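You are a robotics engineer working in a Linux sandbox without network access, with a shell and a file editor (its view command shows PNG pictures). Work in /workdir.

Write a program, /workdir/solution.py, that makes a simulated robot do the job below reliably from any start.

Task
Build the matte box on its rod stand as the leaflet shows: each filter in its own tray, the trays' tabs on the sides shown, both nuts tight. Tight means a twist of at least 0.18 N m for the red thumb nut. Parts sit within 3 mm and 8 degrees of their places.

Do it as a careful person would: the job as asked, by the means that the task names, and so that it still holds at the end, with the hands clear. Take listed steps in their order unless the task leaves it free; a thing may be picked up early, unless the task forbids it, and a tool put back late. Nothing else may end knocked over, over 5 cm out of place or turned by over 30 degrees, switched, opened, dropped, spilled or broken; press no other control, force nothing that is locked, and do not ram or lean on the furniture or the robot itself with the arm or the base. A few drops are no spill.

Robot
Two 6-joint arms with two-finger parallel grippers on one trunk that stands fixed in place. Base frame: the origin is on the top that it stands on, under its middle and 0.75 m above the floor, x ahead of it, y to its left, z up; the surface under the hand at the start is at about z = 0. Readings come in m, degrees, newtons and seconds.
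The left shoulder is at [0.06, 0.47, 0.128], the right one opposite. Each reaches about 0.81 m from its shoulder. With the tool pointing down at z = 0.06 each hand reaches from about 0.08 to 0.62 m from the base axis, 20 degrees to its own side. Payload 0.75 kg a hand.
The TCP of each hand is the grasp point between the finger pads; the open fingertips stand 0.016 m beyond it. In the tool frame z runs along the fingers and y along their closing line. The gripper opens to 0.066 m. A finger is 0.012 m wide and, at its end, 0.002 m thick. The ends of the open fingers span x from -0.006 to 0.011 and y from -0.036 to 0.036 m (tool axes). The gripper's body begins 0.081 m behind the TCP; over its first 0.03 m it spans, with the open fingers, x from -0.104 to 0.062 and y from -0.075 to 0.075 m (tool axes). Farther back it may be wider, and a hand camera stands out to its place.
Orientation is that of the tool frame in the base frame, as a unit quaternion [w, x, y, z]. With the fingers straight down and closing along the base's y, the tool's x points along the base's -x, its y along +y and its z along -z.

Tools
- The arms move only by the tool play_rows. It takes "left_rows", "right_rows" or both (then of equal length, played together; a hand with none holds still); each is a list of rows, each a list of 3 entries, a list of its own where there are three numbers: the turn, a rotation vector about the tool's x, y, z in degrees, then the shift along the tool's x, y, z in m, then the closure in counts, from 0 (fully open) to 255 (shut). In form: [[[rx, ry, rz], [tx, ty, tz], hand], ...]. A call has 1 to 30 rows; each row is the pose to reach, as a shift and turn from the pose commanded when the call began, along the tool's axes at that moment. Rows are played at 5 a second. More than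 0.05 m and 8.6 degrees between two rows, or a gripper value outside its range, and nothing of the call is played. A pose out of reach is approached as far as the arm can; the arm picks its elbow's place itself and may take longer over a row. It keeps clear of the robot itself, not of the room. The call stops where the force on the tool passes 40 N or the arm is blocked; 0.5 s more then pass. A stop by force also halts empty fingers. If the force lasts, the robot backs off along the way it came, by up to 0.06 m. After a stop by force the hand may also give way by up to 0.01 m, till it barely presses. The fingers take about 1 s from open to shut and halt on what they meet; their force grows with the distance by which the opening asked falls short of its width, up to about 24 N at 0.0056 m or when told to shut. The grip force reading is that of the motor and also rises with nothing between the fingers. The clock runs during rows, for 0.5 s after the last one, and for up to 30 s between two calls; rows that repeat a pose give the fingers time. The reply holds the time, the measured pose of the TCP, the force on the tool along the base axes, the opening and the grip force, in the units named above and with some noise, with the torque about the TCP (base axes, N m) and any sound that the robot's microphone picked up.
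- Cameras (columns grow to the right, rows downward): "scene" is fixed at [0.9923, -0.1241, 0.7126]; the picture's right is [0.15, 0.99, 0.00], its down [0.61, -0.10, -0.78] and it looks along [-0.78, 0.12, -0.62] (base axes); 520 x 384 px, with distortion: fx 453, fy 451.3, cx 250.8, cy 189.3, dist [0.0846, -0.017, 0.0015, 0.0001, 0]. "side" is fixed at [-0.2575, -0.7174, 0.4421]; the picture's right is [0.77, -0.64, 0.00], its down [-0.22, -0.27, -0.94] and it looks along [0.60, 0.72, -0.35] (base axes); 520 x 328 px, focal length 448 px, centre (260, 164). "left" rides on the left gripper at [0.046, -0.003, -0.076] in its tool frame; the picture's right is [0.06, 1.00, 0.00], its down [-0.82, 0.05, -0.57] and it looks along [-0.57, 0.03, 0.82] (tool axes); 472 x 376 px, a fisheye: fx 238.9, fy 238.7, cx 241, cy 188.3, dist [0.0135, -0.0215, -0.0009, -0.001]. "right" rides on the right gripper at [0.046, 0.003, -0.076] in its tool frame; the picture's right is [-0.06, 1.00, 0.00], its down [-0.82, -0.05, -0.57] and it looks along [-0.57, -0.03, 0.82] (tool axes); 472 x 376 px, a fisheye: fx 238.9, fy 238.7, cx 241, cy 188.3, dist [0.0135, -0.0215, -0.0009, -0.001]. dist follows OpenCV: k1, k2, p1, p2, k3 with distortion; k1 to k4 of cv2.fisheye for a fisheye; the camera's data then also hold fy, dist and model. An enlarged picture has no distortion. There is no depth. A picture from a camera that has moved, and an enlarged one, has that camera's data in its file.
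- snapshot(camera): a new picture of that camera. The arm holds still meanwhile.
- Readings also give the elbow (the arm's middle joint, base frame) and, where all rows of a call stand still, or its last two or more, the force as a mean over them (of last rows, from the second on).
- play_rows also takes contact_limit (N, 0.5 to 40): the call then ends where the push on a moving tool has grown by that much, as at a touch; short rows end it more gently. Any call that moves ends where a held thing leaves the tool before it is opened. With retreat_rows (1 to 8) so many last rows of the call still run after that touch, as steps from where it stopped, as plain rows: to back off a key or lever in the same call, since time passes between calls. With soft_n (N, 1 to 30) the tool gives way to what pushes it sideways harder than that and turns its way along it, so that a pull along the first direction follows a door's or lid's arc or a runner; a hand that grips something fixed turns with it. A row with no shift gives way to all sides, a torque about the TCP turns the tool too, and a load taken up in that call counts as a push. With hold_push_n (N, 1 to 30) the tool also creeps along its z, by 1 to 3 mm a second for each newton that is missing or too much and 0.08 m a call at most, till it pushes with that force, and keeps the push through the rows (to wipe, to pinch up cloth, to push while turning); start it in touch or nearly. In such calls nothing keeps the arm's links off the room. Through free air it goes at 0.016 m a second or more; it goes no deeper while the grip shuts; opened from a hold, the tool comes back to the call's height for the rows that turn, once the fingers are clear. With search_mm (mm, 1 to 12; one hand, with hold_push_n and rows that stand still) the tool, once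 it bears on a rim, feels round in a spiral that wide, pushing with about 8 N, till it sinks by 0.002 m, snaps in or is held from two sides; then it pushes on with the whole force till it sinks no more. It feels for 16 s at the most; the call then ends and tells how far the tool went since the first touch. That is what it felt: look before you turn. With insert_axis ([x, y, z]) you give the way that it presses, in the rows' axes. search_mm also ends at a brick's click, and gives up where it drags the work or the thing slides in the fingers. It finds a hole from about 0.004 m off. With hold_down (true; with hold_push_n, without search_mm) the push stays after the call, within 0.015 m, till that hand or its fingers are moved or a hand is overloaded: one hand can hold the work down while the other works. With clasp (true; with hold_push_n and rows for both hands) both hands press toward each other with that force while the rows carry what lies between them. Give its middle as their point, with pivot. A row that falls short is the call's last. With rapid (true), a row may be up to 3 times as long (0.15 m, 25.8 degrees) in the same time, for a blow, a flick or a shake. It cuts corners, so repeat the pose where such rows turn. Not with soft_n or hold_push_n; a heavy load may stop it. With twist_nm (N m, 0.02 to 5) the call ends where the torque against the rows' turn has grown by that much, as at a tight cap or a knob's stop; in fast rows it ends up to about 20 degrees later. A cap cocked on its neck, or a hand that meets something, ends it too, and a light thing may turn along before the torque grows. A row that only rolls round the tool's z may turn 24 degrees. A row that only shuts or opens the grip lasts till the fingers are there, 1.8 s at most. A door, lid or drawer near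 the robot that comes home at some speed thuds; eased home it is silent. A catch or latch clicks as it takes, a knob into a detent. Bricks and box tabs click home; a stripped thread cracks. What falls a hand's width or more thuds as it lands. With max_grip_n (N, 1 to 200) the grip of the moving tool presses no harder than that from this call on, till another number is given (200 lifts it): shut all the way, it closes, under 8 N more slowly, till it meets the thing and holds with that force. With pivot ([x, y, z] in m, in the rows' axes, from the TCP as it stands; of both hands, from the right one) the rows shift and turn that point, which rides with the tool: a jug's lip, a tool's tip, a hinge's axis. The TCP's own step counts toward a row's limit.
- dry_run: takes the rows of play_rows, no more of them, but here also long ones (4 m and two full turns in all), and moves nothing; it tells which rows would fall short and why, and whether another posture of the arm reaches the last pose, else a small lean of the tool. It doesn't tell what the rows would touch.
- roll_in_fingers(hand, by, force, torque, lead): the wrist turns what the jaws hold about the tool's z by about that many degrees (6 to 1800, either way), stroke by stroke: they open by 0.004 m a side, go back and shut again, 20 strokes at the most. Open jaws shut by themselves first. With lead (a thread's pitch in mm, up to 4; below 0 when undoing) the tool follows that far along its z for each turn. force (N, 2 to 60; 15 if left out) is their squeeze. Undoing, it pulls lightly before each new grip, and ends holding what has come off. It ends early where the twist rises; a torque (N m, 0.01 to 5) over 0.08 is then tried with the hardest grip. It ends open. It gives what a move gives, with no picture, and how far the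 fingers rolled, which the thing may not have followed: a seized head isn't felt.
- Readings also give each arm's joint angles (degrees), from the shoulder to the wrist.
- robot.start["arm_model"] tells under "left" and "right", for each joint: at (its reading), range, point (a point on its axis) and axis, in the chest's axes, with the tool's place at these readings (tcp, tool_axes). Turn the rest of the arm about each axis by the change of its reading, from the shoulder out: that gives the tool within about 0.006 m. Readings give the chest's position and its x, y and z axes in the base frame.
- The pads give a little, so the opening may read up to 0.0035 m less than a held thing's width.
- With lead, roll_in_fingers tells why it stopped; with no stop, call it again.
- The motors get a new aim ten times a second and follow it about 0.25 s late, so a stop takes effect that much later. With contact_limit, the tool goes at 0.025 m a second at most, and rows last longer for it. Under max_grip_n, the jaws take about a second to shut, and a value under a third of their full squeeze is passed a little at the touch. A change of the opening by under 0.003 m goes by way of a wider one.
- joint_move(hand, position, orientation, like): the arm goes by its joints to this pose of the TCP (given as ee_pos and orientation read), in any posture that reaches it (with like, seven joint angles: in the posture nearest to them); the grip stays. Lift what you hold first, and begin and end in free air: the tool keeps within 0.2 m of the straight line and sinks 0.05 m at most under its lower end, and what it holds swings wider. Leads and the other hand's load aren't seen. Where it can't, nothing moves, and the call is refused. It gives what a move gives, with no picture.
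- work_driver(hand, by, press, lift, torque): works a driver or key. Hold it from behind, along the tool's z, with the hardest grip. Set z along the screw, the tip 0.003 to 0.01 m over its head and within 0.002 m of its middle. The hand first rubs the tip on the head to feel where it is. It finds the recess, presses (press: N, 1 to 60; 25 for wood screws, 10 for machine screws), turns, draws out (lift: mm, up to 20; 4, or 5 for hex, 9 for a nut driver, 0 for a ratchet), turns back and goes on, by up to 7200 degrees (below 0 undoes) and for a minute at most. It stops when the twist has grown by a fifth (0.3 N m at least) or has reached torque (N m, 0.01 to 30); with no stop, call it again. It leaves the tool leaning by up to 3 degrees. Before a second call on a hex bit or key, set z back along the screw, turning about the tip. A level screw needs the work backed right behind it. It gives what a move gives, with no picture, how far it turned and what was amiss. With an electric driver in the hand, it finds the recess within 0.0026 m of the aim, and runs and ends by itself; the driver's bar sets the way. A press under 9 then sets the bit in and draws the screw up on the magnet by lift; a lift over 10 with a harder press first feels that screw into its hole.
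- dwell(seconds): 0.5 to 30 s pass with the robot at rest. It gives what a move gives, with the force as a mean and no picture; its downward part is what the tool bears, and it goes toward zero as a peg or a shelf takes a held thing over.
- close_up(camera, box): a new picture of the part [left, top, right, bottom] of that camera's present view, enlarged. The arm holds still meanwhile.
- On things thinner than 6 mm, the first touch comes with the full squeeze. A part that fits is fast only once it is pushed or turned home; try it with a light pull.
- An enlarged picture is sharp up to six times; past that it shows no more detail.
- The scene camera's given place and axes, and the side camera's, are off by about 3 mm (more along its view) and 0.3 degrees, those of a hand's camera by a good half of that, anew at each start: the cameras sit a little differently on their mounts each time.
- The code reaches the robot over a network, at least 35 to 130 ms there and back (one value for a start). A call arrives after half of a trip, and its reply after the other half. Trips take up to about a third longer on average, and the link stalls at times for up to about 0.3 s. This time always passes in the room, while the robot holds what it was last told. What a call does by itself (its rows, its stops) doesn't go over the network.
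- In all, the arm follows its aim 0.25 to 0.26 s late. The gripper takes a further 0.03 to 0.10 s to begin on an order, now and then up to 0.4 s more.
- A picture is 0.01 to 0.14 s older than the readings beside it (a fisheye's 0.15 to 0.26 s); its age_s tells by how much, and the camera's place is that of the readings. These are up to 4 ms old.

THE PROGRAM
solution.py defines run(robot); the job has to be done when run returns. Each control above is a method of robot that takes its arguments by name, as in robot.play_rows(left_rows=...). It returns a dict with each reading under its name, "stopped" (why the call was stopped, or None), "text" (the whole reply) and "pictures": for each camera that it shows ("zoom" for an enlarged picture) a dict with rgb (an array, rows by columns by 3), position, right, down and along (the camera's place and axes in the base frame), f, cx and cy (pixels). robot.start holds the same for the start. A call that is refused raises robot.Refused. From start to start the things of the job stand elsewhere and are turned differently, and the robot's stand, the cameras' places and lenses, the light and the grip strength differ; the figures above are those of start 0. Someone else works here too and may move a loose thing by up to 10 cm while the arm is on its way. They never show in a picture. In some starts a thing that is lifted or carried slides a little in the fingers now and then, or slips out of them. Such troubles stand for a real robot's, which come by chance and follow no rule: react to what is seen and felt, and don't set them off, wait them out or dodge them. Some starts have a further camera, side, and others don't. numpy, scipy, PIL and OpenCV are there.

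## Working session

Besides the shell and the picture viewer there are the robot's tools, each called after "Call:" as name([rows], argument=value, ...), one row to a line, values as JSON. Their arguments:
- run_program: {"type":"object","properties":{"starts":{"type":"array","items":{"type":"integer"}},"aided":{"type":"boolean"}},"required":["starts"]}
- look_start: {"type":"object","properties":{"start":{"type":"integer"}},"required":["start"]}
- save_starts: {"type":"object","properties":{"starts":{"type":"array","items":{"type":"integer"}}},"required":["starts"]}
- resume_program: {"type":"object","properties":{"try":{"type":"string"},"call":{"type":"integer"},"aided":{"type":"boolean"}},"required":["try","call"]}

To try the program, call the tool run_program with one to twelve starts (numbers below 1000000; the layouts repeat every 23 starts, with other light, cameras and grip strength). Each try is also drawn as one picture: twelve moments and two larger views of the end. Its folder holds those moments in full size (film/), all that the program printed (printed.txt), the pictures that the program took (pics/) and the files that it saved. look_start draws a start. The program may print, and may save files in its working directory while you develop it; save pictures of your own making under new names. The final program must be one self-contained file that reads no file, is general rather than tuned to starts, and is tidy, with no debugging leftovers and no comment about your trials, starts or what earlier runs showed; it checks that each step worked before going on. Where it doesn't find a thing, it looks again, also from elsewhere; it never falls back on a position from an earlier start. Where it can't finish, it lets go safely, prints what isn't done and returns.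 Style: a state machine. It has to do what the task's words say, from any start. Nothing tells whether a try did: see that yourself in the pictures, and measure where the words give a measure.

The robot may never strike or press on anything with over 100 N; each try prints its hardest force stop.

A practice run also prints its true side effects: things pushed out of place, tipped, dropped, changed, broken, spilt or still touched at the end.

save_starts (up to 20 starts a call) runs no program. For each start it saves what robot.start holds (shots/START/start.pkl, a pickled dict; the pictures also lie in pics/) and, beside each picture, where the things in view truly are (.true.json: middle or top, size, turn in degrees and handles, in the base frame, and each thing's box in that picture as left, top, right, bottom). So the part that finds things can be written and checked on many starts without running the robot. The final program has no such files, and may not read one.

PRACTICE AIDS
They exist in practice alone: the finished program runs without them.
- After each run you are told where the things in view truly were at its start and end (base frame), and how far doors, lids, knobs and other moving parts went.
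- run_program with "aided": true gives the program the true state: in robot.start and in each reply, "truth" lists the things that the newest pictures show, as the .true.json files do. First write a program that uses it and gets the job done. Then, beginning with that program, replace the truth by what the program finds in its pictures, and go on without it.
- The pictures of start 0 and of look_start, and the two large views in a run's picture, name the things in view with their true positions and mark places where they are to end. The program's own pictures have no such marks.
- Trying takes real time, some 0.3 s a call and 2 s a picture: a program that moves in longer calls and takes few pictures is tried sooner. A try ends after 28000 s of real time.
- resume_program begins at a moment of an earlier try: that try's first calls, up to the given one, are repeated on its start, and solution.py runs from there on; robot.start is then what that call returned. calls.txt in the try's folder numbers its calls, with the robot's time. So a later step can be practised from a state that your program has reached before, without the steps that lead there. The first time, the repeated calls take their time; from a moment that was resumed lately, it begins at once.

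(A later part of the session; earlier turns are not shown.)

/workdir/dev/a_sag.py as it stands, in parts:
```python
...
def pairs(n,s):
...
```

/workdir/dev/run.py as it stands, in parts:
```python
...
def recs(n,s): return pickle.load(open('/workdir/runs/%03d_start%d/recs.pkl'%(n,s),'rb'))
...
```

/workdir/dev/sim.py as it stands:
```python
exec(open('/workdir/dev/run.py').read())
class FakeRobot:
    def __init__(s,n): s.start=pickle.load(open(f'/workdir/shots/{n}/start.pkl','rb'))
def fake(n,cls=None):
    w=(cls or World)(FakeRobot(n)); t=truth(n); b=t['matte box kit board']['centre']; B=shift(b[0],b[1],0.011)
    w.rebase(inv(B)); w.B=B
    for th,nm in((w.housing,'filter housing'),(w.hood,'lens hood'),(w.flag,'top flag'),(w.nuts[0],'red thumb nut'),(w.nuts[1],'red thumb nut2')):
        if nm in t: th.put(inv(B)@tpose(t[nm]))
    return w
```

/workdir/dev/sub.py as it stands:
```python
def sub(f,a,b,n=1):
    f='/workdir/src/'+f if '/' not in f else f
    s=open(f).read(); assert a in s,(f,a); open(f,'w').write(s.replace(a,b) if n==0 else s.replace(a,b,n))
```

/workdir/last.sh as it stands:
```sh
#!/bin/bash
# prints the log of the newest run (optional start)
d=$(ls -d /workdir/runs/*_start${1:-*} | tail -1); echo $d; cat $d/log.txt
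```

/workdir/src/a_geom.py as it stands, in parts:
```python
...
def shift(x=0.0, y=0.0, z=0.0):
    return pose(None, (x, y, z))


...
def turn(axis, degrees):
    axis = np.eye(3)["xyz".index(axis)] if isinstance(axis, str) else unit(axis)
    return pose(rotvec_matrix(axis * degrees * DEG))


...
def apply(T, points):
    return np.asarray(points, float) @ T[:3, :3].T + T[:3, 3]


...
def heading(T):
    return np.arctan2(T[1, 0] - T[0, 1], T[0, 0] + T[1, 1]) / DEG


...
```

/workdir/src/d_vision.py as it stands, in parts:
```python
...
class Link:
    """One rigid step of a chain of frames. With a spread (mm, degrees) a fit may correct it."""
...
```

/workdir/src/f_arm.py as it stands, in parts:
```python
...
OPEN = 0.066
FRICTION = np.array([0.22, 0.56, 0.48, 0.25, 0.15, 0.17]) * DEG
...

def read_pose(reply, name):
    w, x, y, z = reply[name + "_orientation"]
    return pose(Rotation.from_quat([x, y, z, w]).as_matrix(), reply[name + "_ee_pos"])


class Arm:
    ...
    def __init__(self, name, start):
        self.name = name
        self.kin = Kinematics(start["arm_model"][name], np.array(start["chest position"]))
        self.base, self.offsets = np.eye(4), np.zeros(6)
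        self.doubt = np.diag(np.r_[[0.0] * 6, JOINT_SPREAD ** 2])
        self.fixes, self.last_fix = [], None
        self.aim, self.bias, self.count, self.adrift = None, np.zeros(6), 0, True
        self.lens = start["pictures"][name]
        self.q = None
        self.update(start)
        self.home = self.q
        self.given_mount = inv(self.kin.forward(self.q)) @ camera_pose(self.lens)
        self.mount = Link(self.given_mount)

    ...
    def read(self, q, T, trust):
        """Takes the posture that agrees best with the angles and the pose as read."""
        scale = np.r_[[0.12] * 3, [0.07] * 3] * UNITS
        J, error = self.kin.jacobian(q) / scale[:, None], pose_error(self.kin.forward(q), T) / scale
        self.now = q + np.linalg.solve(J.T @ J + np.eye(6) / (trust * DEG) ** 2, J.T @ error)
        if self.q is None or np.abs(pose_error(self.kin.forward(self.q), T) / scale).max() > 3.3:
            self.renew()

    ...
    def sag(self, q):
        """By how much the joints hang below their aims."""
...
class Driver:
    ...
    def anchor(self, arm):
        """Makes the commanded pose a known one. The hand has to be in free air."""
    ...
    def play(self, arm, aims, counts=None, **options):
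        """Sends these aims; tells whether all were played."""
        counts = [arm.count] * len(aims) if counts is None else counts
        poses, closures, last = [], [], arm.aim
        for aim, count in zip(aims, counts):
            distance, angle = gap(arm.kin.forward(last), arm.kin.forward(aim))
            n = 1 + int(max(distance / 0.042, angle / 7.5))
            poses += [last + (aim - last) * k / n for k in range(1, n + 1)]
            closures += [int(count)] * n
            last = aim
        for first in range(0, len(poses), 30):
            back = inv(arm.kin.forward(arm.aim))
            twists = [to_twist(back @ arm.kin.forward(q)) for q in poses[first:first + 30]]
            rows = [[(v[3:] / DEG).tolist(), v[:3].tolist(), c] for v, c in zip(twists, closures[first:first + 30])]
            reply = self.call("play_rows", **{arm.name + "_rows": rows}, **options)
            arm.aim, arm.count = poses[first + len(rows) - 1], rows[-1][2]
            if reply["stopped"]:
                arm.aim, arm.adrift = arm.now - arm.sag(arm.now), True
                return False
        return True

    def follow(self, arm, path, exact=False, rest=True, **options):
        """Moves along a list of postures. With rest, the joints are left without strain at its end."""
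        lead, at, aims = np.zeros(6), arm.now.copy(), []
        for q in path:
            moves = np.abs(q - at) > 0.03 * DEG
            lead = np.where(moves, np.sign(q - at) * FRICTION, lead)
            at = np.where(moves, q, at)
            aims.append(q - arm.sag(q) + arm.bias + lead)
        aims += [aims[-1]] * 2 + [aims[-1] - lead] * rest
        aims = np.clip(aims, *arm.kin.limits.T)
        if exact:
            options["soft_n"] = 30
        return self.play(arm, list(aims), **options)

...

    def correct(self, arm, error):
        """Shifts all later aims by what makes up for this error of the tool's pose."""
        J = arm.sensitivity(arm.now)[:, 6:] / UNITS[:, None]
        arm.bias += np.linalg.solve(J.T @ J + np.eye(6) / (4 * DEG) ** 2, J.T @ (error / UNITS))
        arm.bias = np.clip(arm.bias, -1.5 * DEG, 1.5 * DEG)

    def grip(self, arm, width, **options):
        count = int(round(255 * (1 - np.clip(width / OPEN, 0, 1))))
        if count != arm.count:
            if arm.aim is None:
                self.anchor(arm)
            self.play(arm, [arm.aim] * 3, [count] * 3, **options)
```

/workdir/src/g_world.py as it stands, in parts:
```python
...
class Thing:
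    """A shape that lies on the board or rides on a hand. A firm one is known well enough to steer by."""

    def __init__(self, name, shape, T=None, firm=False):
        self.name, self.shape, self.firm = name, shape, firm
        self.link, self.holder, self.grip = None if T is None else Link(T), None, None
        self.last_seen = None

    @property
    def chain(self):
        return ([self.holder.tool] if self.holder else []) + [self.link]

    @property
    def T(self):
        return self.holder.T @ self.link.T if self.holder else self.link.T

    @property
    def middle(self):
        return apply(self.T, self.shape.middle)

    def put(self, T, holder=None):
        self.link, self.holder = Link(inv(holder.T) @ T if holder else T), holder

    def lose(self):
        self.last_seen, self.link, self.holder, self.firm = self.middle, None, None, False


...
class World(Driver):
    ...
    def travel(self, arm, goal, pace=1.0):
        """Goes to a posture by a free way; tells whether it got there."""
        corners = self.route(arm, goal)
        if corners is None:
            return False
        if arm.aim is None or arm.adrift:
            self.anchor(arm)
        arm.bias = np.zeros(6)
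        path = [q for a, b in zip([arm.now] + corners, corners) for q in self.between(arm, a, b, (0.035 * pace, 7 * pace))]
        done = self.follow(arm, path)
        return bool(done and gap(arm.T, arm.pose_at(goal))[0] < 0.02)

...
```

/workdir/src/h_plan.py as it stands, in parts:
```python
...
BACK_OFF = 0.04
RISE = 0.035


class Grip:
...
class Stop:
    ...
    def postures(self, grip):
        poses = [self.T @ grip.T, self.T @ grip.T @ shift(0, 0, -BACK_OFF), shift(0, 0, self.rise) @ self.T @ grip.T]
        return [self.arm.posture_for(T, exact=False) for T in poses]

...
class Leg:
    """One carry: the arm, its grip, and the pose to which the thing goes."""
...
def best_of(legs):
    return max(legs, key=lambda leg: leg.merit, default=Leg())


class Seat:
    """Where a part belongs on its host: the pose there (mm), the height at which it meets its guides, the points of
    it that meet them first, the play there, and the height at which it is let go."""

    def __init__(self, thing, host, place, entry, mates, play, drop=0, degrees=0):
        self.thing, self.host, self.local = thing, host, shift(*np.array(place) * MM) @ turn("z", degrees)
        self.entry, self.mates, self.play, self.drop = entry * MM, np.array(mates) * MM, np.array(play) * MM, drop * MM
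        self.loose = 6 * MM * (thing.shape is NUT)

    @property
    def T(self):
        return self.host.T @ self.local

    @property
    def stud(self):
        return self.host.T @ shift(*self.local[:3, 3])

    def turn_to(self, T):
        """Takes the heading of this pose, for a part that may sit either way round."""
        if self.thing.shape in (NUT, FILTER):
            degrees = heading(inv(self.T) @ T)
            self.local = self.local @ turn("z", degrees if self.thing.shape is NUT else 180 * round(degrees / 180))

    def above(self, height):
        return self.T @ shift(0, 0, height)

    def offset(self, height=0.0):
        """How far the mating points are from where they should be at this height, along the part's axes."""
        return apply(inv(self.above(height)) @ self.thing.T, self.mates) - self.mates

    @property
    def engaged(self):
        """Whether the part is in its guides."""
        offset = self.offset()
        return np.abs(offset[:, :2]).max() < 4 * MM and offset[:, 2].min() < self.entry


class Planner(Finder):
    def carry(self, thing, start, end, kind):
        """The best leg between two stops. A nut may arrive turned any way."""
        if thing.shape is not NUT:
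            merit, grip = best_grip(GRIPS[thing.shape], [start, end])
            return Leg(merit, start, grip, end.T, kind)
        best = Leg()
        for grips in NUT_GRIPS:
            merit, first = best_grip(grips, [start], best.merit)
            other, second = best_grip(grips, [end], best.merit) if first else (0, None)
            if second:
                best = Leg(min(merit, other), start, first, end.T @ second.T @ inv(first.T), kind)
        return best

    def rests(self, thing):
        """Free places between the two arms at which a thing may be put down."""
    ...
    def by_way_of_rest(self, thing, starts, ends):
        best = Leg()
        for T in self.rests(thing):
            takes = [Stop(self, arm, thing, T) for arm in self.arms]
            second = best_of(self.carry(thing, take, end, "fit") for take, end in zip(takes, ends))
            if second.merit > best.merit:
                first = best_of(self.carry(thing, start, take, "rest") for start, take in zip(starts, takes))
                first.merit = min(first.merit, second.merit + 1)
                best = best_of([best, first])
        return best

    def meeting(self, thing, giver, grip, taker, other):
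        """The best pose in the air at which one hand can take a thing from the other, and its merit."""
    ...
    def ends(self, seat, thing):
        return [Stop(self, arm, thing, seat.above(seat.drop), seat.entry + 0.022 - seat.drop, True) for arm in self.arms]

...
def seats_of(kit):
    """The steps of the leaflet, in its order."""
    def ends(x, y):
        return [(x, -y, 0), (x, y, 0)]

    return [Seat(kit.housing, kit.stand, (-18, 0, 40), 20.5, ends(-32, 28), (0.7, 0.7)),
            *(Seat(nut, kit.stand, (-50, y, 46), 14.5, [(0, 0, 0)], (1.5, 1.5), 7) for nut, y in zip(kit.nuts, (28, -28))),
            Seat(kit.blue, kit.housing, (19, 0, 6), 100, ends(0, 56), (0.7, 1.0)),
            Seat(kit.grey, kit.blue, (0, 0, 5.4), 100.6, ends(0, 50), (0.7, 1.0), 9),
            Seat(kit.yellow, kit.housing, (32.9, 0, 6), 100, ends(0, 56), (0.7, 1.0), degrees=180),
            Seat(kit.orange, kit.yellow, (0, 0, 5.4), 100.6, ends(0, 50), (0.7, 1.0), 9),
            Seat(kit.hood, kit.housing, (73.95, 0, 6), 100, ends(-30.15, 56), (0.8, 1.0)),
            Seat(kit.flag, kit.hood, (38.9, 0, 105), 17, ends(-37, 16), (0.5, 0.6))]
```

```bash
cd /workdir; cat > dev/t1.py <<'E'
__name__='x'
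exec(open('/workdir/dev/a_sag.py').read())
for s in (12,4):
  D=pairs(26,s)
  for nm in('left','right'):
    E=[d for d in D if d[0].name==nm]; last=None; k=0
    for a,q,aim,w,g,_ in E:
        if last is None or np.abs(q-last).max()>50*DEG:
            if k%2==0: print(s,nm,np.round(q/DEG).astype(int),np.round((q-aim-a.sag(q))/DEG,1),'g',g)
            k+=1
        last=q
E
python3 dev/t1.py | head -64
```

```text
12 left [-72   2  85   2  83 -12] [ 0.2 -0.2  0.4  0.2 -0.2  0.1] g 0.1
12 left [-24  30  60 -12  99 -52] [ 0.3  0.3 -0.5  0.  -0.1  0.3] g 0.1
12 left [ 10 -35 100   0 100   0] [ 0.2  0.2 -0.  -0.  -0.   0. ] g 0.2
12 left [ 10 -35 100   0 100   0] [ 0.4  0.1  0.2  0.1 -0.2  0. ] g 0.0
12 left [ 10 -35 100   0 100   0] [ 0.3  0.4 -0.4 -0.  -0.1  0.1] g 0.1
12 left [-58  25  78 -17  65  46] [ 0.7 -0.1  0.1  0.  -0.1  0.2] g 0.1
12 left [-58  36  68 -22  74  77] [ 0.4 -0.4  0.3  0.3 -0.1 -0.1] g 8.7
12 left [-58  36  67 -22  74  77] [ 0.3 -0.1 -0.   0.4  0.2 -0.2] g 8.5
12 left [-58  36  67 -22  75  77] [ 0.4 -0.  -0.2  0.6  0.5 -0.2] g 10.0
12 left [-58  36  68 -22  74  78] [ 0.5 -0.4  0.6  0.3 -0.2  0.4] g 9.1
12 left [-58  36  68 -22  74  78] [ 0.5 -0.4  0.6  0.3 -0.3  0.1] g 9.1
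12 left [-58  36  68 -22  73  78] [ 0.4 -0.5  0.9  0.3 -0.8  0.1] g 8.7
12 left [-58  36  68 -22  74  78] [ 0.3 -0.1  0.1  0.2 -0.1  0.1] g 9.4
12 left [-58  36  68 -22  74  78] [ 0.4 -0.1 -0.1  0.2  0.3  0.2] g 7.8
12 left [-58  36  68 -22  74  77] [ 0.4 -0.2  0.2  0.5  0.  -0.2] g 9.3
12 left [-58  36  68 -22  73  78] [ 0.6 -0.3  0.5  0.2 -0.3  0.3] g 9.3
12 left [-58  36  68 -22  73  78] [ 0.5 -0.2  0.5  0.3 -0.3  0.3] g 8.1
12 left [-58  36  68 -22  74  78] [ 0.6 -0.3  0.3  0.3  0.1  0.2] g 8.9
12 left [-58  36  67 -22  74  78] [ 0.5  0.1 -0.3  0.4  0.6 -0. ] g 9.0
12 left [-58  36  68 -23  74  78] [ 0.5 -0.1  0.1  0.1  0.1  0.3] g 8.6
12 left [-58  36  68 -22  73  78] [ 0.3 -0.4  0.5  0.4 -0.4 -0. ] g 8.7
12 left [-58  36  68 -22  74  78] [ 0.4 -0.2 -0.1  0.2  0.2 -0. ] g 8.8
12 left [-58  36  68 -22  73  78] [ 0.4 -0.3  0.5  0.4 -0.4 -0.1] g 8.5
12 left [-58  36  68 -22  74  78] [ 0.4 -0.1 -0.   0.2  0.2  0.1] g 8.3
12 left [-58  36  68 -22  74  78] [ 0.4 -0.1 -0.1  0.4  0.3 -0.2] g 7.6
12 left [-58  36  68 -22  74  78] [ 0.5 -0.   0.1  0.6  0.2 -0.2] g 7.9
12 left [-58  36  68 -22  73  78] [ 0.4 -0.2  0.3  0.3 -0.1  0.2] g 9.2
12 left [-58  36  68 -22  74  77] [ 0.3 -0.  -0.   0.4  0.1 -0.3] g 7.9
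12 left [-58  36  68 -22  73  78] [ 0.5 -0.   0.3  0.4 -0.1  0.2] g 9.4
12 left [-58  36  68 -23  74  78] [ 0.5 -0.1  0.   0.1  0.2  0.1] g 9.2
12 left [-58  36  68 -22  73  78] [ 0.5 -0.1  0.2  0.2  0.1  0.2] g 9.1
12 left [-58  36  68 -22  73  78] [ 0.6 -0.2  0.2  0.2  0.1  0.3] g 9.0
12 left [-58  36  68 -22  73  77] [ 0.4 -0.2 -0.   0.3  0.2 -0.3] g 8.3
12 left [-58  36  68 -22  73  78] [ 0.4 -0.2  0.   0.5  0.1 -0.2] g 8.8
12 left [-58  36  68 -22  73  78] [ 0.4 -0.3  0.3  0.5  0.   0.1] g 8.9
12 left [-58  36  68 -22  73  78] [ 0.3 -0.3 -0.1  0.3  0.3 -0.1] g 8.5
12 left [-58  36  68 -22  73  78] [ 0.4 -0.2  0.2  0.3  0.1  0.2] g 8.9
12 left [-58  36  68 -22  73  77] [ 0.3 -0.2  0.2  0.5 -0.1 -0.4] g 9.1
12 left [-58  36  68 -22  74  78] [ 0.3 -0.1 -0.3  0.3  0.4  0. ] g 9.6
12 left [-58  36  68 -22  73  77] [ 0.4 -0.3  0.1  0.3  0.3 -0.4] g 9.4
12 left [-58  36  68 -23  73  78] [ 0.5 -0.2 -0.   0.2  0.4  0.1] g 9.4
12 left [-58  36  69 -23  73  78] [ 0.5 -0.5  0.5  0.  -0.2  0.2] g 9.8
12 left [-60  30  79 -17  59  46] [ 0.7  0.1 -0.2 -0.1  0.4  0.6] g 0.1
12 left [-88 -17 126  30  46 -52] [ 1.3  0.5 -0.4 -0.6 -0.2  1.1] g 0.0
12 left [-74  24  87   8  54 -29] [ 1.   0.  -0.2 -0.3 -0.   1. ] g 0.0
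12 left [-73  24  88   8  53 -29] [ 1.1  0.   0.1 -0.2 -0.4  1.2] g 0.0
12 left [-74  24  87   8  54 -30] [ 0.8  0.2 -0.4 -0.2  0.1  0.7] g 0.0
12 left [-73  24  87   8  54 -29] [ 1.1  0.2 -0.4 -0.5  0.5  1.2] g 0.1
12 left [-74  24  87   8  54 -29] [ 0.8  0.2 -0.2 -0.   0.4  0.9] g 0.1
12 left [-74  24  87   8  54 -29] [ 1.   0.  -0.2 -0.2  0.2  1.1] g 0.0
12 left [-74  24  87   8  54 -30] [ 1.   0.  -0.2 -0.2  0.2  1. ] g 0.0
12 left [-74  24  87   8  54 -30] [ 1.   0.  -0.1 -0.3  0.   0.9] g 0.0
12 left [-73  24  87   8  54 -29] [ 1.1  0.  -0.1 -0.4  0.2  1.1] g 0.1
12 left [-73  25  87   8  54 -30] [ 1.1  0.4 -0.4 -0.4  0.   1.1] g 0.0
12 left [-73  24  87   8  54 -30] [ 1.1  0.1 -0.3 -0.3  0.   1.2] g 0.1
12 left [-74  24  87   8  54 -30] [ 1.   0.2 -0.3 -0.3  0.2  1. ] g 0.0
12 left [-73  24  87   8  54 -29] [ 1.1  0.  -0.  -0.2  0.1  1.3] g 0.0
12 left [-74  24  87   8  54 -30] [ 0.9  0.1 -0.4 -0.3  0.3  1. ] g 0.0
12 left [-73  24  87   8  54 -29] [ 1.2 -0.  -0.  -0.4 -0.   1.3] g 0.1
12 left [-74  25  87   8  54 -30] [ 1.   0.2 -0.5 -0.4  0.2  1.1] g 0.0
12 left [-74  25  87   8  54 -30] [ 1.   0.2 -0.3 -0.3  0.3  0.9] g 0.1
12 left [-74  24  87   8  54 -30] [ 0.9  0.1 -0.4 -0.4  0.5  1.2] g 0.0
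12 left [-74  24  87   8  54 -30] [ 1.   0.1 -0.1 -0.3  0.4  0.8] g 0.0
12 left [-74  25  87   8  54 -30] [ 1.   0.2 -0.4 -0.6  0.3  1.2] g 0.0
```

```bash
cd /workdir; ./last.sh 12 | grep -v -E "stroke|nut height|scan|orient" | cut -c1-190 | sed -n 1,32p; grep -n joint_move runs/026_start12/calls.txt | head -3; sed -n 36,42p runs/026_start12/calls.txt | cut -c1-200; python3 - <<'E'
exec(open('/workdir/dev/b.py').read())
r=recs(26,12)
for k,c in enumerate(r['calls']):
    if c[2].get('stopped'): print(k+1,c[0],len(c[1].get('left_rows',c[1].get('right_rows',[]))),c[2]['text'][:900]); 
    if c[0]=='joint_move': print('jm',k+1,c[2]['time']-r['calls'][k-1][2].get('time',0))
E
```

```text
/workdir/runs/026_start12
== CALIBRATE housing #0 t 0 real 0 cpu 1
== SURVEY housing #13 t 30 real 48 cpu 15
   found housing 0.7 (93.4 304.0 -1.4 h-63 l1.0) TRUE-BELIEF [-1.7  1.9  1.4] yaw -62.0 tilt 0
   found hood 0.74 (-62.7 -184.6 0.0 h92 l0.7) TRUE-BELIEF [ 1. -0. -0.] yaw 92.0 tilt 0
   found flag 0.85 (-132.4 -338.0 -26.0 h88 l22.5) TRUE-BELIEF [1.3 1.8 0.8] yaw 88.0 tilt 23
   found first nut 1.0 (-256.2 -106.0 0.0 h0 l0.0) TRUE-BELIEF [ 2.2  7.  -0. ] yaw 121.0 tilt 0
   found second nut 1.0 (-28.3 6.3 0.0 h0 l0.0) TRUE-BELIEF [ 1.3 -3.3 -0. ] yaw 42.0 tilt 0
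== PLAN housing #23 t 45 real 85 cpu 28
   nut #26 pic 9 (-255.3 -94.9 0.0 h3 l0.0) 1.78/0 1.78/0 1.77/0 1.77/0 1.76/0 1.48/83 1.45/88 flip 1.40 TRUE-BELIEF [ 1.3 -4.1 -0. ] yaw 121.0 tilt 0
   nut #29 pic 10 (-28.5 4.9 0.0 h-5 l0.0) 1.79/0 1.79/0 1.78/0 1.78/0 1.77/0 1.49/79 1.49/76 flip 1.38 TRUE-BELIEF [ 1.5 -1.9 -0. ] yaw 42.0 tilt 0
   leg housing rest left lean -12 merit 13.9 goal (2.0 80.0 0.0 h0 l0.0) 
== TAKE housing #29 t 67 real 112 cpu 35
   measure housing #32 pics 11-12 l0.57/105 merit 0.81>0.84 moved [-1.9  0.5  0.6  1.1  0.4  0.1] sd 0.73 0.44  TRUE-BELIEF [-0.6  0.7 -0.6] yaw -62.0 tilt 0
   reach #36 [-1.79 -2.16  1.68 -0.29  0.25 -0.12] [ 1.25  1.32 -0.2   0.15 -0.25  0.07]
   gripped #37 4.0 33.2 [ 1.03  1.45 -0.2   0.2  -0.19  0.05]
== REST housing #38 t 87 real 133 cpu 37
   measure housing #42 pics 13-14 l0.72/148 merit 0.76>0.82 moved [-1.  -0.5  0.9 -0.   0.6 -0. ] sd 0.22 0.16  
   reach #44 [-1.05 -1.83  1.63 -0.15 -0.28 -0.1 ] [-2.11 -1.45 -0.2  -0.07  0.22  0.19]
== PLAN housing #46 t 106 real 157 cpu 39
   leg second nut rest right lean 15 merit 14.6 goal (-198.0 -80.0 0.0 h0 l0.0) 
== TAKE housing #46 t 106 real 178 cpu 58
   measure second nut #50 pics 15-16 r0.59/145 merit 0.76>0.83 moved [ 1.1 -1.4 -0.2  0.1  0.6 -0.2] sd 0.56 0.79  TRUE-BELIEF [ 0.4 -0.4  0.2] yaw 42.0 tilt 0
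   reach #54 [ 0.92  2.23 -0.4   0.01 -0.12 -0.06] [ 1.02 -0.54 -1.32  0.02 -0.09  0.17]
   gripped #55 24.2 33.4 [ 1.01 -0.77 -1.51 -0.03 -0.08  0.19]
== REST housing #56 t 147 real 206 cpu 59
   measure second nut #59 pics 17-18 r0.74/45 merit 0.85>0.83 moved [ 0.7 -0.1 -1.8 -0.1 -0.4 -0.1] sd 0.06 0.52  
   reach #61 [ 1.51  2.31 -0.59  0.22 -0.09  0.04] [ 0.66  0.1  -2.63 -0.04  0.17 -0.11]
== PLAN housing #63 t 159 real 222 cpu 61
   leg housing fit right lean 24 merit 13.1 goal (-110.0 13.0 40.0 h-90 l0.0) 
== TAKE housing #63 t 159 real 223 cpu 62
   measure housing #67 pics 19-20 r0.71/254 merit 0.71>0.79 moved [ 0.4  0.1 -1.  -0.3  0.1 -0.4] sd 0.48 0.17  TRUE-BELIEF [ 1. -1.  1.] yaw 0.0 tilt 0
3:3 8.8 s joint_move
9:9 22.9 s joint_move
76:76 184.7 s joint_move
36 83.4 s play_rows
37 85.0 s play_rows
38 87.0 s play_rows
39 92.0 s play_rows
40 97.8 s play_rows
41 97.8 s snapshot
42 98.3 s close_up
jm 3 8.8
jm 9 0.7999999999999972
74 play_rows 25 time: 181.8
left_ee_pos: [0.2587, 0.5065, 0.3412]
left_orientation: [0.129, -0.089, 0.988, 0.013]
left_ft_force: [-0.4, 0.1, -1.0]
left_wrist_torque: [-0.02, 0.03, 0.05]
left_width: 0.034
left_grip_force: 0.1
left_joint angles: [-10.3, -34.7, 0.0, 100.0, -0.1, 99.9, -0.1]
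left_elbow: [-0.06, 0.4477, 0.4091]
right_ee_pos: [0.3098, -0.0202, 0.2949]
right_orientation: [-0.158, 0.696, -0.693, -0.101]
right_ft_force: [-5.8, -7.1, -5.5]
right_wrist_torque: [0.08, -0.05, -0.11]
right_width: 0.0
right_grip_force: 26.1
right_joint angles: [58.2, 20.1, 0.0, 52.3, 7.1, 87.3, -31.1]
right_elbow: [0.1442, -0.3351, 0.389]
right joints allow a turn about the tool's z of: [200.0, -140.0]
chest position: [0.0, 0.0001, 0.1279]
chest axes: [[1.0, 0.0, 0.0], [0.0, 1.0, 0.0], [0.0, 0.0, 1.0]]
stopped in row 8 (right hand): the held thing left the tool; the commanded pose is now the measured one
jm 76 0.799999999999983
```

```bash
cd /workdir; ./last.sh 12 | grep -v -E "stroke|nut height|scan|orient" | cut -c1-170 | sed -n 33,50p; python3 - <<'E'
exec(open('/workdir/dev/b.py').read())
r=recs(26,12)
for k in (72,73,74,75,76): 
    c=r['calls'][k-1]; print(k,c[0],c[2].get('right_ee_pos'),c[2].get('right_width'),[l for l in c[2]['text'].split('\n') if 'sound' in l or 'heard' in l])
print(r['calls'][73][2].keys())
E
```

```text
   reach #71 [ 2.28  0.6  -3.04 -0.27 -0.02 -0.17] [-2.36 -0.06 -1.68  0.11  0.45 -0.07]
   gripped #72 4.0 33.3 [-1.65  0.02 -1.49  0.18  0.31 -0.13]
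== FIT housing #73 t 179 real 242 cpu 65
   # 74 play_rows STOPPED stopped in row 8 (right hand): the held thing left the tool; the commanded pose is now the measured one
   SETBACK #74 FIT the housing slipped out of the fingers
== RECOVER housing #74 t 182 real 245 cpu 65
== SURVEY housing #74 t 182 real 245 cpu 65
   found housing 0.7 (1.0 79.4 -0.5 h0 l0.7) TRUE-BELIEF [0.7 1.1 0.5] yaw 0.0 tilt 0
== PLAN housing #82 t 200 real 263 cpu 67
   leg housing fit right lean 24 merit 13.1 goal (-110.0 13.0 40.0 h-90 l0.0) 
== TAKE housing #82 t 200 real 265 cpu 69
   measure housing #86 pics 23-24 r0.71/255 merit 0.74>0.78 moved [-0.7  2.4 -0.8 -0.3  0.4 -0.2] sd 0.44 0.17  TRUE-BELIEF [ 1.  -1.5  0.8] yaw 0.0 tilt 0
   reach #90 [ 1.94 -1.53 -0.42  0.03 -0.01 -0.06] [-1.76 -0.22 -0.01 -0.06  0.31  0.12]
   gripped #91 3.9 33.2 [-0.88  0.21  0.08  0.08  0.17  0.04]
== FIT housing #92 t 223 real 288 cpu 71
   measure housing #96 pics 25-26 r0.67/152 l0.69/340 merit 0.76>0.80 moved [ 1.6 -0.8  0.3  0.3 -0.7  0.2] sd 0.30 0.16  
   hover #97 [-0.26 -2.11 -2.99 -0.06 -2.11 -3.39]
   hover #98 [-2.21 -0.65 -0.66 -2.4  -0.65 -0.61]
72 play_rows [0.3719, 0.0181, 0.1186] 0.004 []
73 play_rows [0.3736, 0.0181, 0.149] 0.004 []
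74 play_rows [0.3098, -0.0202, 0.2949] 0.0 []
75 play_rows [0.3099, -0.02, 0.2951] 0.0 []
76 joint_move [0.309, -0.0212, 0.2948] 0.0 []
dict_keys(['stopped', 'text', 'time', 'left_ee_pos', 'left_orientation', 'left_ft_force', 'left_wrist_torque', 'left_width', 'left_grip_force', 'left_joint angles', 'left_elbow', 'right_ee_pos', 'right_orientation', 'right_ft_force', 'right_wrist_torque', 'right_width', 'right_grip_force', 'right_joint angles', 'right_elbow', "right joints allow a turn about the tool's z of", 'chest position', 'chest axes', 'stopped in row 8 (right hand)', 'truth'])
```

```bash
cd /workdir; cp -r src /tmp/src_026
python3 - <<'E'
exec(open('/workdir/dev/sub.py').read())
# ---- arm
sub('f_arm.py',"self.aim, self.bias, self.count, self.adrift = None, np.zeros(6), 0, True","self.aim, self.bias, self.count, self.drift = None, np.zeros(6), 0, np.inf\n        self.goal, self.lead = None, np.zeros(6)")
sub('f_arm.py',"""        arm.bias = np.zeros(6)
        arm.adrift = False""","""        arm.bias, arm.drift = np.zeros(6), 0""")
sub('f_arm.py',"n = 1 + int(max(distance / 0.042, angle / 7.5))","n = 1 + int(max(distance / 0.042, angle / 8.4))")
sub('f_arm.py',"""arm.aim, arm.count = poses[first + len(rows) - 1], rows[-1][2]
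            if reply["stopped"]:
                arm.aim, arm.adrift = arm.now - arm.sag(arm.now), True""","""arm.aim, arm.count, arm.drift = poses[first + len(rows) - 1], rows[-1][2], arm.drift + 1
            if reply["stopped"]:
                arm.aim, arm.drift = arm.now - arm.sag(arm.now), np.inf""")
s=open('/workdir/src/f_arm.py').read()
a=s.index("    def follow("); b=s.index("    def correct(")
s=s[:a]+'''    def aims_along(self, arm, path, onward=False):
        """The aims for a list of postures. Onward, the joints go on from the last path as if it had not ended."""
        aims = []
        if not onward:
            arm.goal, arm.lead = arm.now, np.zeros(6)
        for q in path:
            moves = np.abs(q - arm.goal) > 0.08 * DEG
            arm.lead = np.where(moves, np.sign(q - arm.goal) * FRICTION, arm.lead)
            arm.goal = np.where(moves, q, arm.goal)
            aims.append(np.clip(q - arm.sag(q) + arm.bias + arm.lead, *arm.kin.limits.T))
        return aims

    def follow(self, arm, path, exact=False, rest=True, onward=False, **options):
        """Moves along a list of postures. With rest, the joints are left without strain at its end."""
        aims = self.aims_along(arm, path, onward)
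        aims += [aims[-1]] * 2 + [aims[-1] - arm.lead] * rest
        if exact:
            options["soft_n"] = 30
        return self.play(arm, aims, **options)

'''+s[b:]
a=s.index("    def grip(")
s=s[:a]+'''    def grip(self, arm, width):
        if closure(width) != arm.count:
            if arm.aim is None:
                self.anchor(arm)
            self.play(arm, [arm.aim] * 3, [closure(width)] * 3)
'''
s=s.replace('''def read_pose(''','''def closure(width):
    return int(round(255 * (1 - np.clip(width / OPEN, 0, 1))))


def read_pose(''')
open('/workdir/src/f_arm.py','w').write(s)
# ---- world
sub('g_world.py','''    """A shape that lies on the board or rides on a hand. A firm one is known well enough to steer by."""''','''    """A shape that lies on the board, sits in a part or rides on a hand. A firm one is known well enough to steer by."""''')
sub('g_world.py',"self.link, self.holder, self.grip = None if T is None else Link(T), None, None","self.link, self.parent, self.grip = None if T is None else Link(T), None, None")
sub('g_world.py','''    @property
    def chain(self):
        return ([self.holder.tool] if self.holder else []) + [self.link]

    @property
    def T(self):
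        return self.holder.T @ self.link.T if self.holder else self.link.T
''','''    @property
    def holder(self):
        return self.parent if isinstance(self.parent, Arm) else None

    @property
    def chain(self):
        return (self.parent.chain if self.parent else []) + [self.link]

    @property
    def T(self):
        return self.parent.T @ self.link.T if self.parent else self.link.T
''')
sub('g_world.py','''    def put(self, T, holder=None):
        self.link, self.holder = Link(inv(holder.T) @ T if holder else T), holder''','''    def put(self, T, parent=None):
        self.link, self.parent = Link(inv(parent.T) @ T if parent else T), parent''')
sub('g_world.py',"self.last_seen, self.link, self.holder, self.firm","self.last_seen, self.link, self.parent, self.firm")
sub('g_world.py',"        if arm.aim is None or arm.adrift:","        if arm.drift > 8:")
# ---- plan
s=open('/workdir/src/h_plan.py').read()
a=s.index("class Seat:"); b=s.index("class Planner")
s=s[:a]+'''class Seat:
    """Where a part belongs on its host (mm): its place there, the height at which it meets its guides, the points of
    it that meet them first, the play there, the side to come from, and the height at which it is let go."""

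    def __init__(self, thing, host, place, entry, mates, play, aside=(0, 0), drop=0, degrees=0):
        self.thing, self.host, self.local = thing, host, shift(*np.array(place) * MM) @ turn("z", degrees)
        self.entry, self.mates, self.play, self.aside, self.drop = (np.array(v) * MM for v in (entry, mates, play, aside, drop))
        self.loose = 6 * MM * (thing.shape is NUT)

    def above(self, height, beside=(0, 0)):
        return self.host.T @ shift(*beside, height) @ self.local

    @property
    def T(self):
        return self.above(0.0)

    def turn_to(self, T):
        """Takes the heading of this pose, for a part that may sit either way round."""
        if self.thing.shape in (NUT, FILTER):
            degrees = heading(inv(self.T) @ T)
            self.local = self.local @ turn("z", degrees if self.thing.shape is NUT else 180 * round(degrees / 180))

    def offset(self, height=0.0, beside=(0, 0)):
        """How far the mating points are from where they should be at this height, along the part's axes."""
        return apply(inv(self.above(height, beside)) @ self.thing.T, self.mates) - self.mates

    @property
    def height(self):
        return self.offset()[:, 2].max()

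    @property
    def engaged(self):
        """Whether the part is in its guides."""
        return (np.abs(self.offset()[:, :2]) < self.play + 2 * MM).all() and self.height < self.entry - 1.5 * MM


'''+s[b:]
s=s.replace('''            Seat(kit.grey, kit.blue, (0, 0, 5.4), 100.6, ends(0, 50), (0.7, 1.0), 9),
            Seat(kit.yellow, kit.housing, (32.9, 0, 6), 100, ends(0, 56), (0.7, 1.0), degrees=180),
            Seat(kit.orange, kit.yellow, (0, 0, 5.4), 100.6, ends(0, 50), (0.7, 1.0), 9),
            Seat(kit.hood, kit.housing, (73.95, 0, 6), 100, ends(-30.15, 56), (0.8, 1.0)),''','''            Seat(kit.grey, kit.blue, (0, 0, 5.4), 100.6, ends(0, 50), (0.7, 1.0), (0, -14), drop=9),
            Seat(kit.yellow, kit.housing, (32.9, 0, 6), 100, ends(0, 56), (0.7, 1.0), (10, 0), degrees=180),
            Seat(kit.orange, kit.yellow, (0, 0, 5.4), 100.6, ends(0, 50), (0.7, 1.0), (-6, -14), drop=9),
            Seat(kit.hood, kit.housing, (73.95, 0, 6), 100, ends(-30.15, 56), (0.8, 1.0), (10, 0)),''')
s=s.replace("[(0, 0, 0)], (1.5, 1.5), 7)","[(0, 0, 0)], (1.0, 1.0), drop=7)")
s=s.replace('''                best = Leg(min(merit, other), start, first, end.T @ second.T @ inv(first.T), kind)
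        return best''','''                best = Leg(min(merit, other), start, first, end.T @ second.T @ inv(first.T), kind)
            if best.merit > AMPLE:
                break
        return best''')
s=s.replace('''                best = best_of([best, first])
        return best''','''                best = best_of([best, first])
            if best.merit > AMPLE:
                break
        return best''')
s=s.replace("RISE = 0.035\n","RISE = 0.035\nAMPLE = 11.5\n")
open('/workdir/src/h_plan.py','w').write(s)
E
python3 dev/t_swing.py "[0,4,7,12]" 2>&1 | tail -12; cat dev/t_swing.py
```

```text
Traceback (most recent call last):
  File "/workdir/dev/t_swing.py", line 10, in <module>
    p=w.plan(s); a,g,h=w.swing(s); out.append((p.kind,round(p.merit),a.name,g.leaning,int(h[0]),int(h[-1]))); s.thing.put(s.T)
                       ~~~~~~~^^^
  File "/workdir/src/i_skills.py", line 240, in swing
    q = arm.posture_for(seat.stud @ turn("z", degrees) @ grip.T, exact=False)
                        ^^^^^^^^^
AttributeError: 'Seat' object has no attribute 'stud'
exec(open('/workdir/dev/sim.py').read())
def note(*a): pass
for n in eval(sys.argv[1]):
    w=fake(n,Builder); t0=time.time()
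    for t in w.nuts: t.put(lying(NUT,np.eye(4),*t.T[:2,3]))
    l=w.out_of_the_way(w.todo[0],w.todo[1:3]); t1=time.time()
    if l: l.thing.put(l.goal)
    w.housing.put(w.todo[0].T); w.pair_off(*w.todo[1:3]); t2=time.time(); out=[]
    for s in w.todo[1:3]:
        p=w.plan(s); a,g,h=w.swing(s); out.append((p.kind,round(p.merit),a.name,g.leaning,int(h[0]),int(h[-1]))); s.thing.put(s.T)
    print(n,np.round(w.B[:2,3]*1000),l and (l.thing.name,l.goal[:2,3]),out,'%.0f %.0f %.0f'%(t1-t0,t2-t1,time.time()-t2),flush=True)
```

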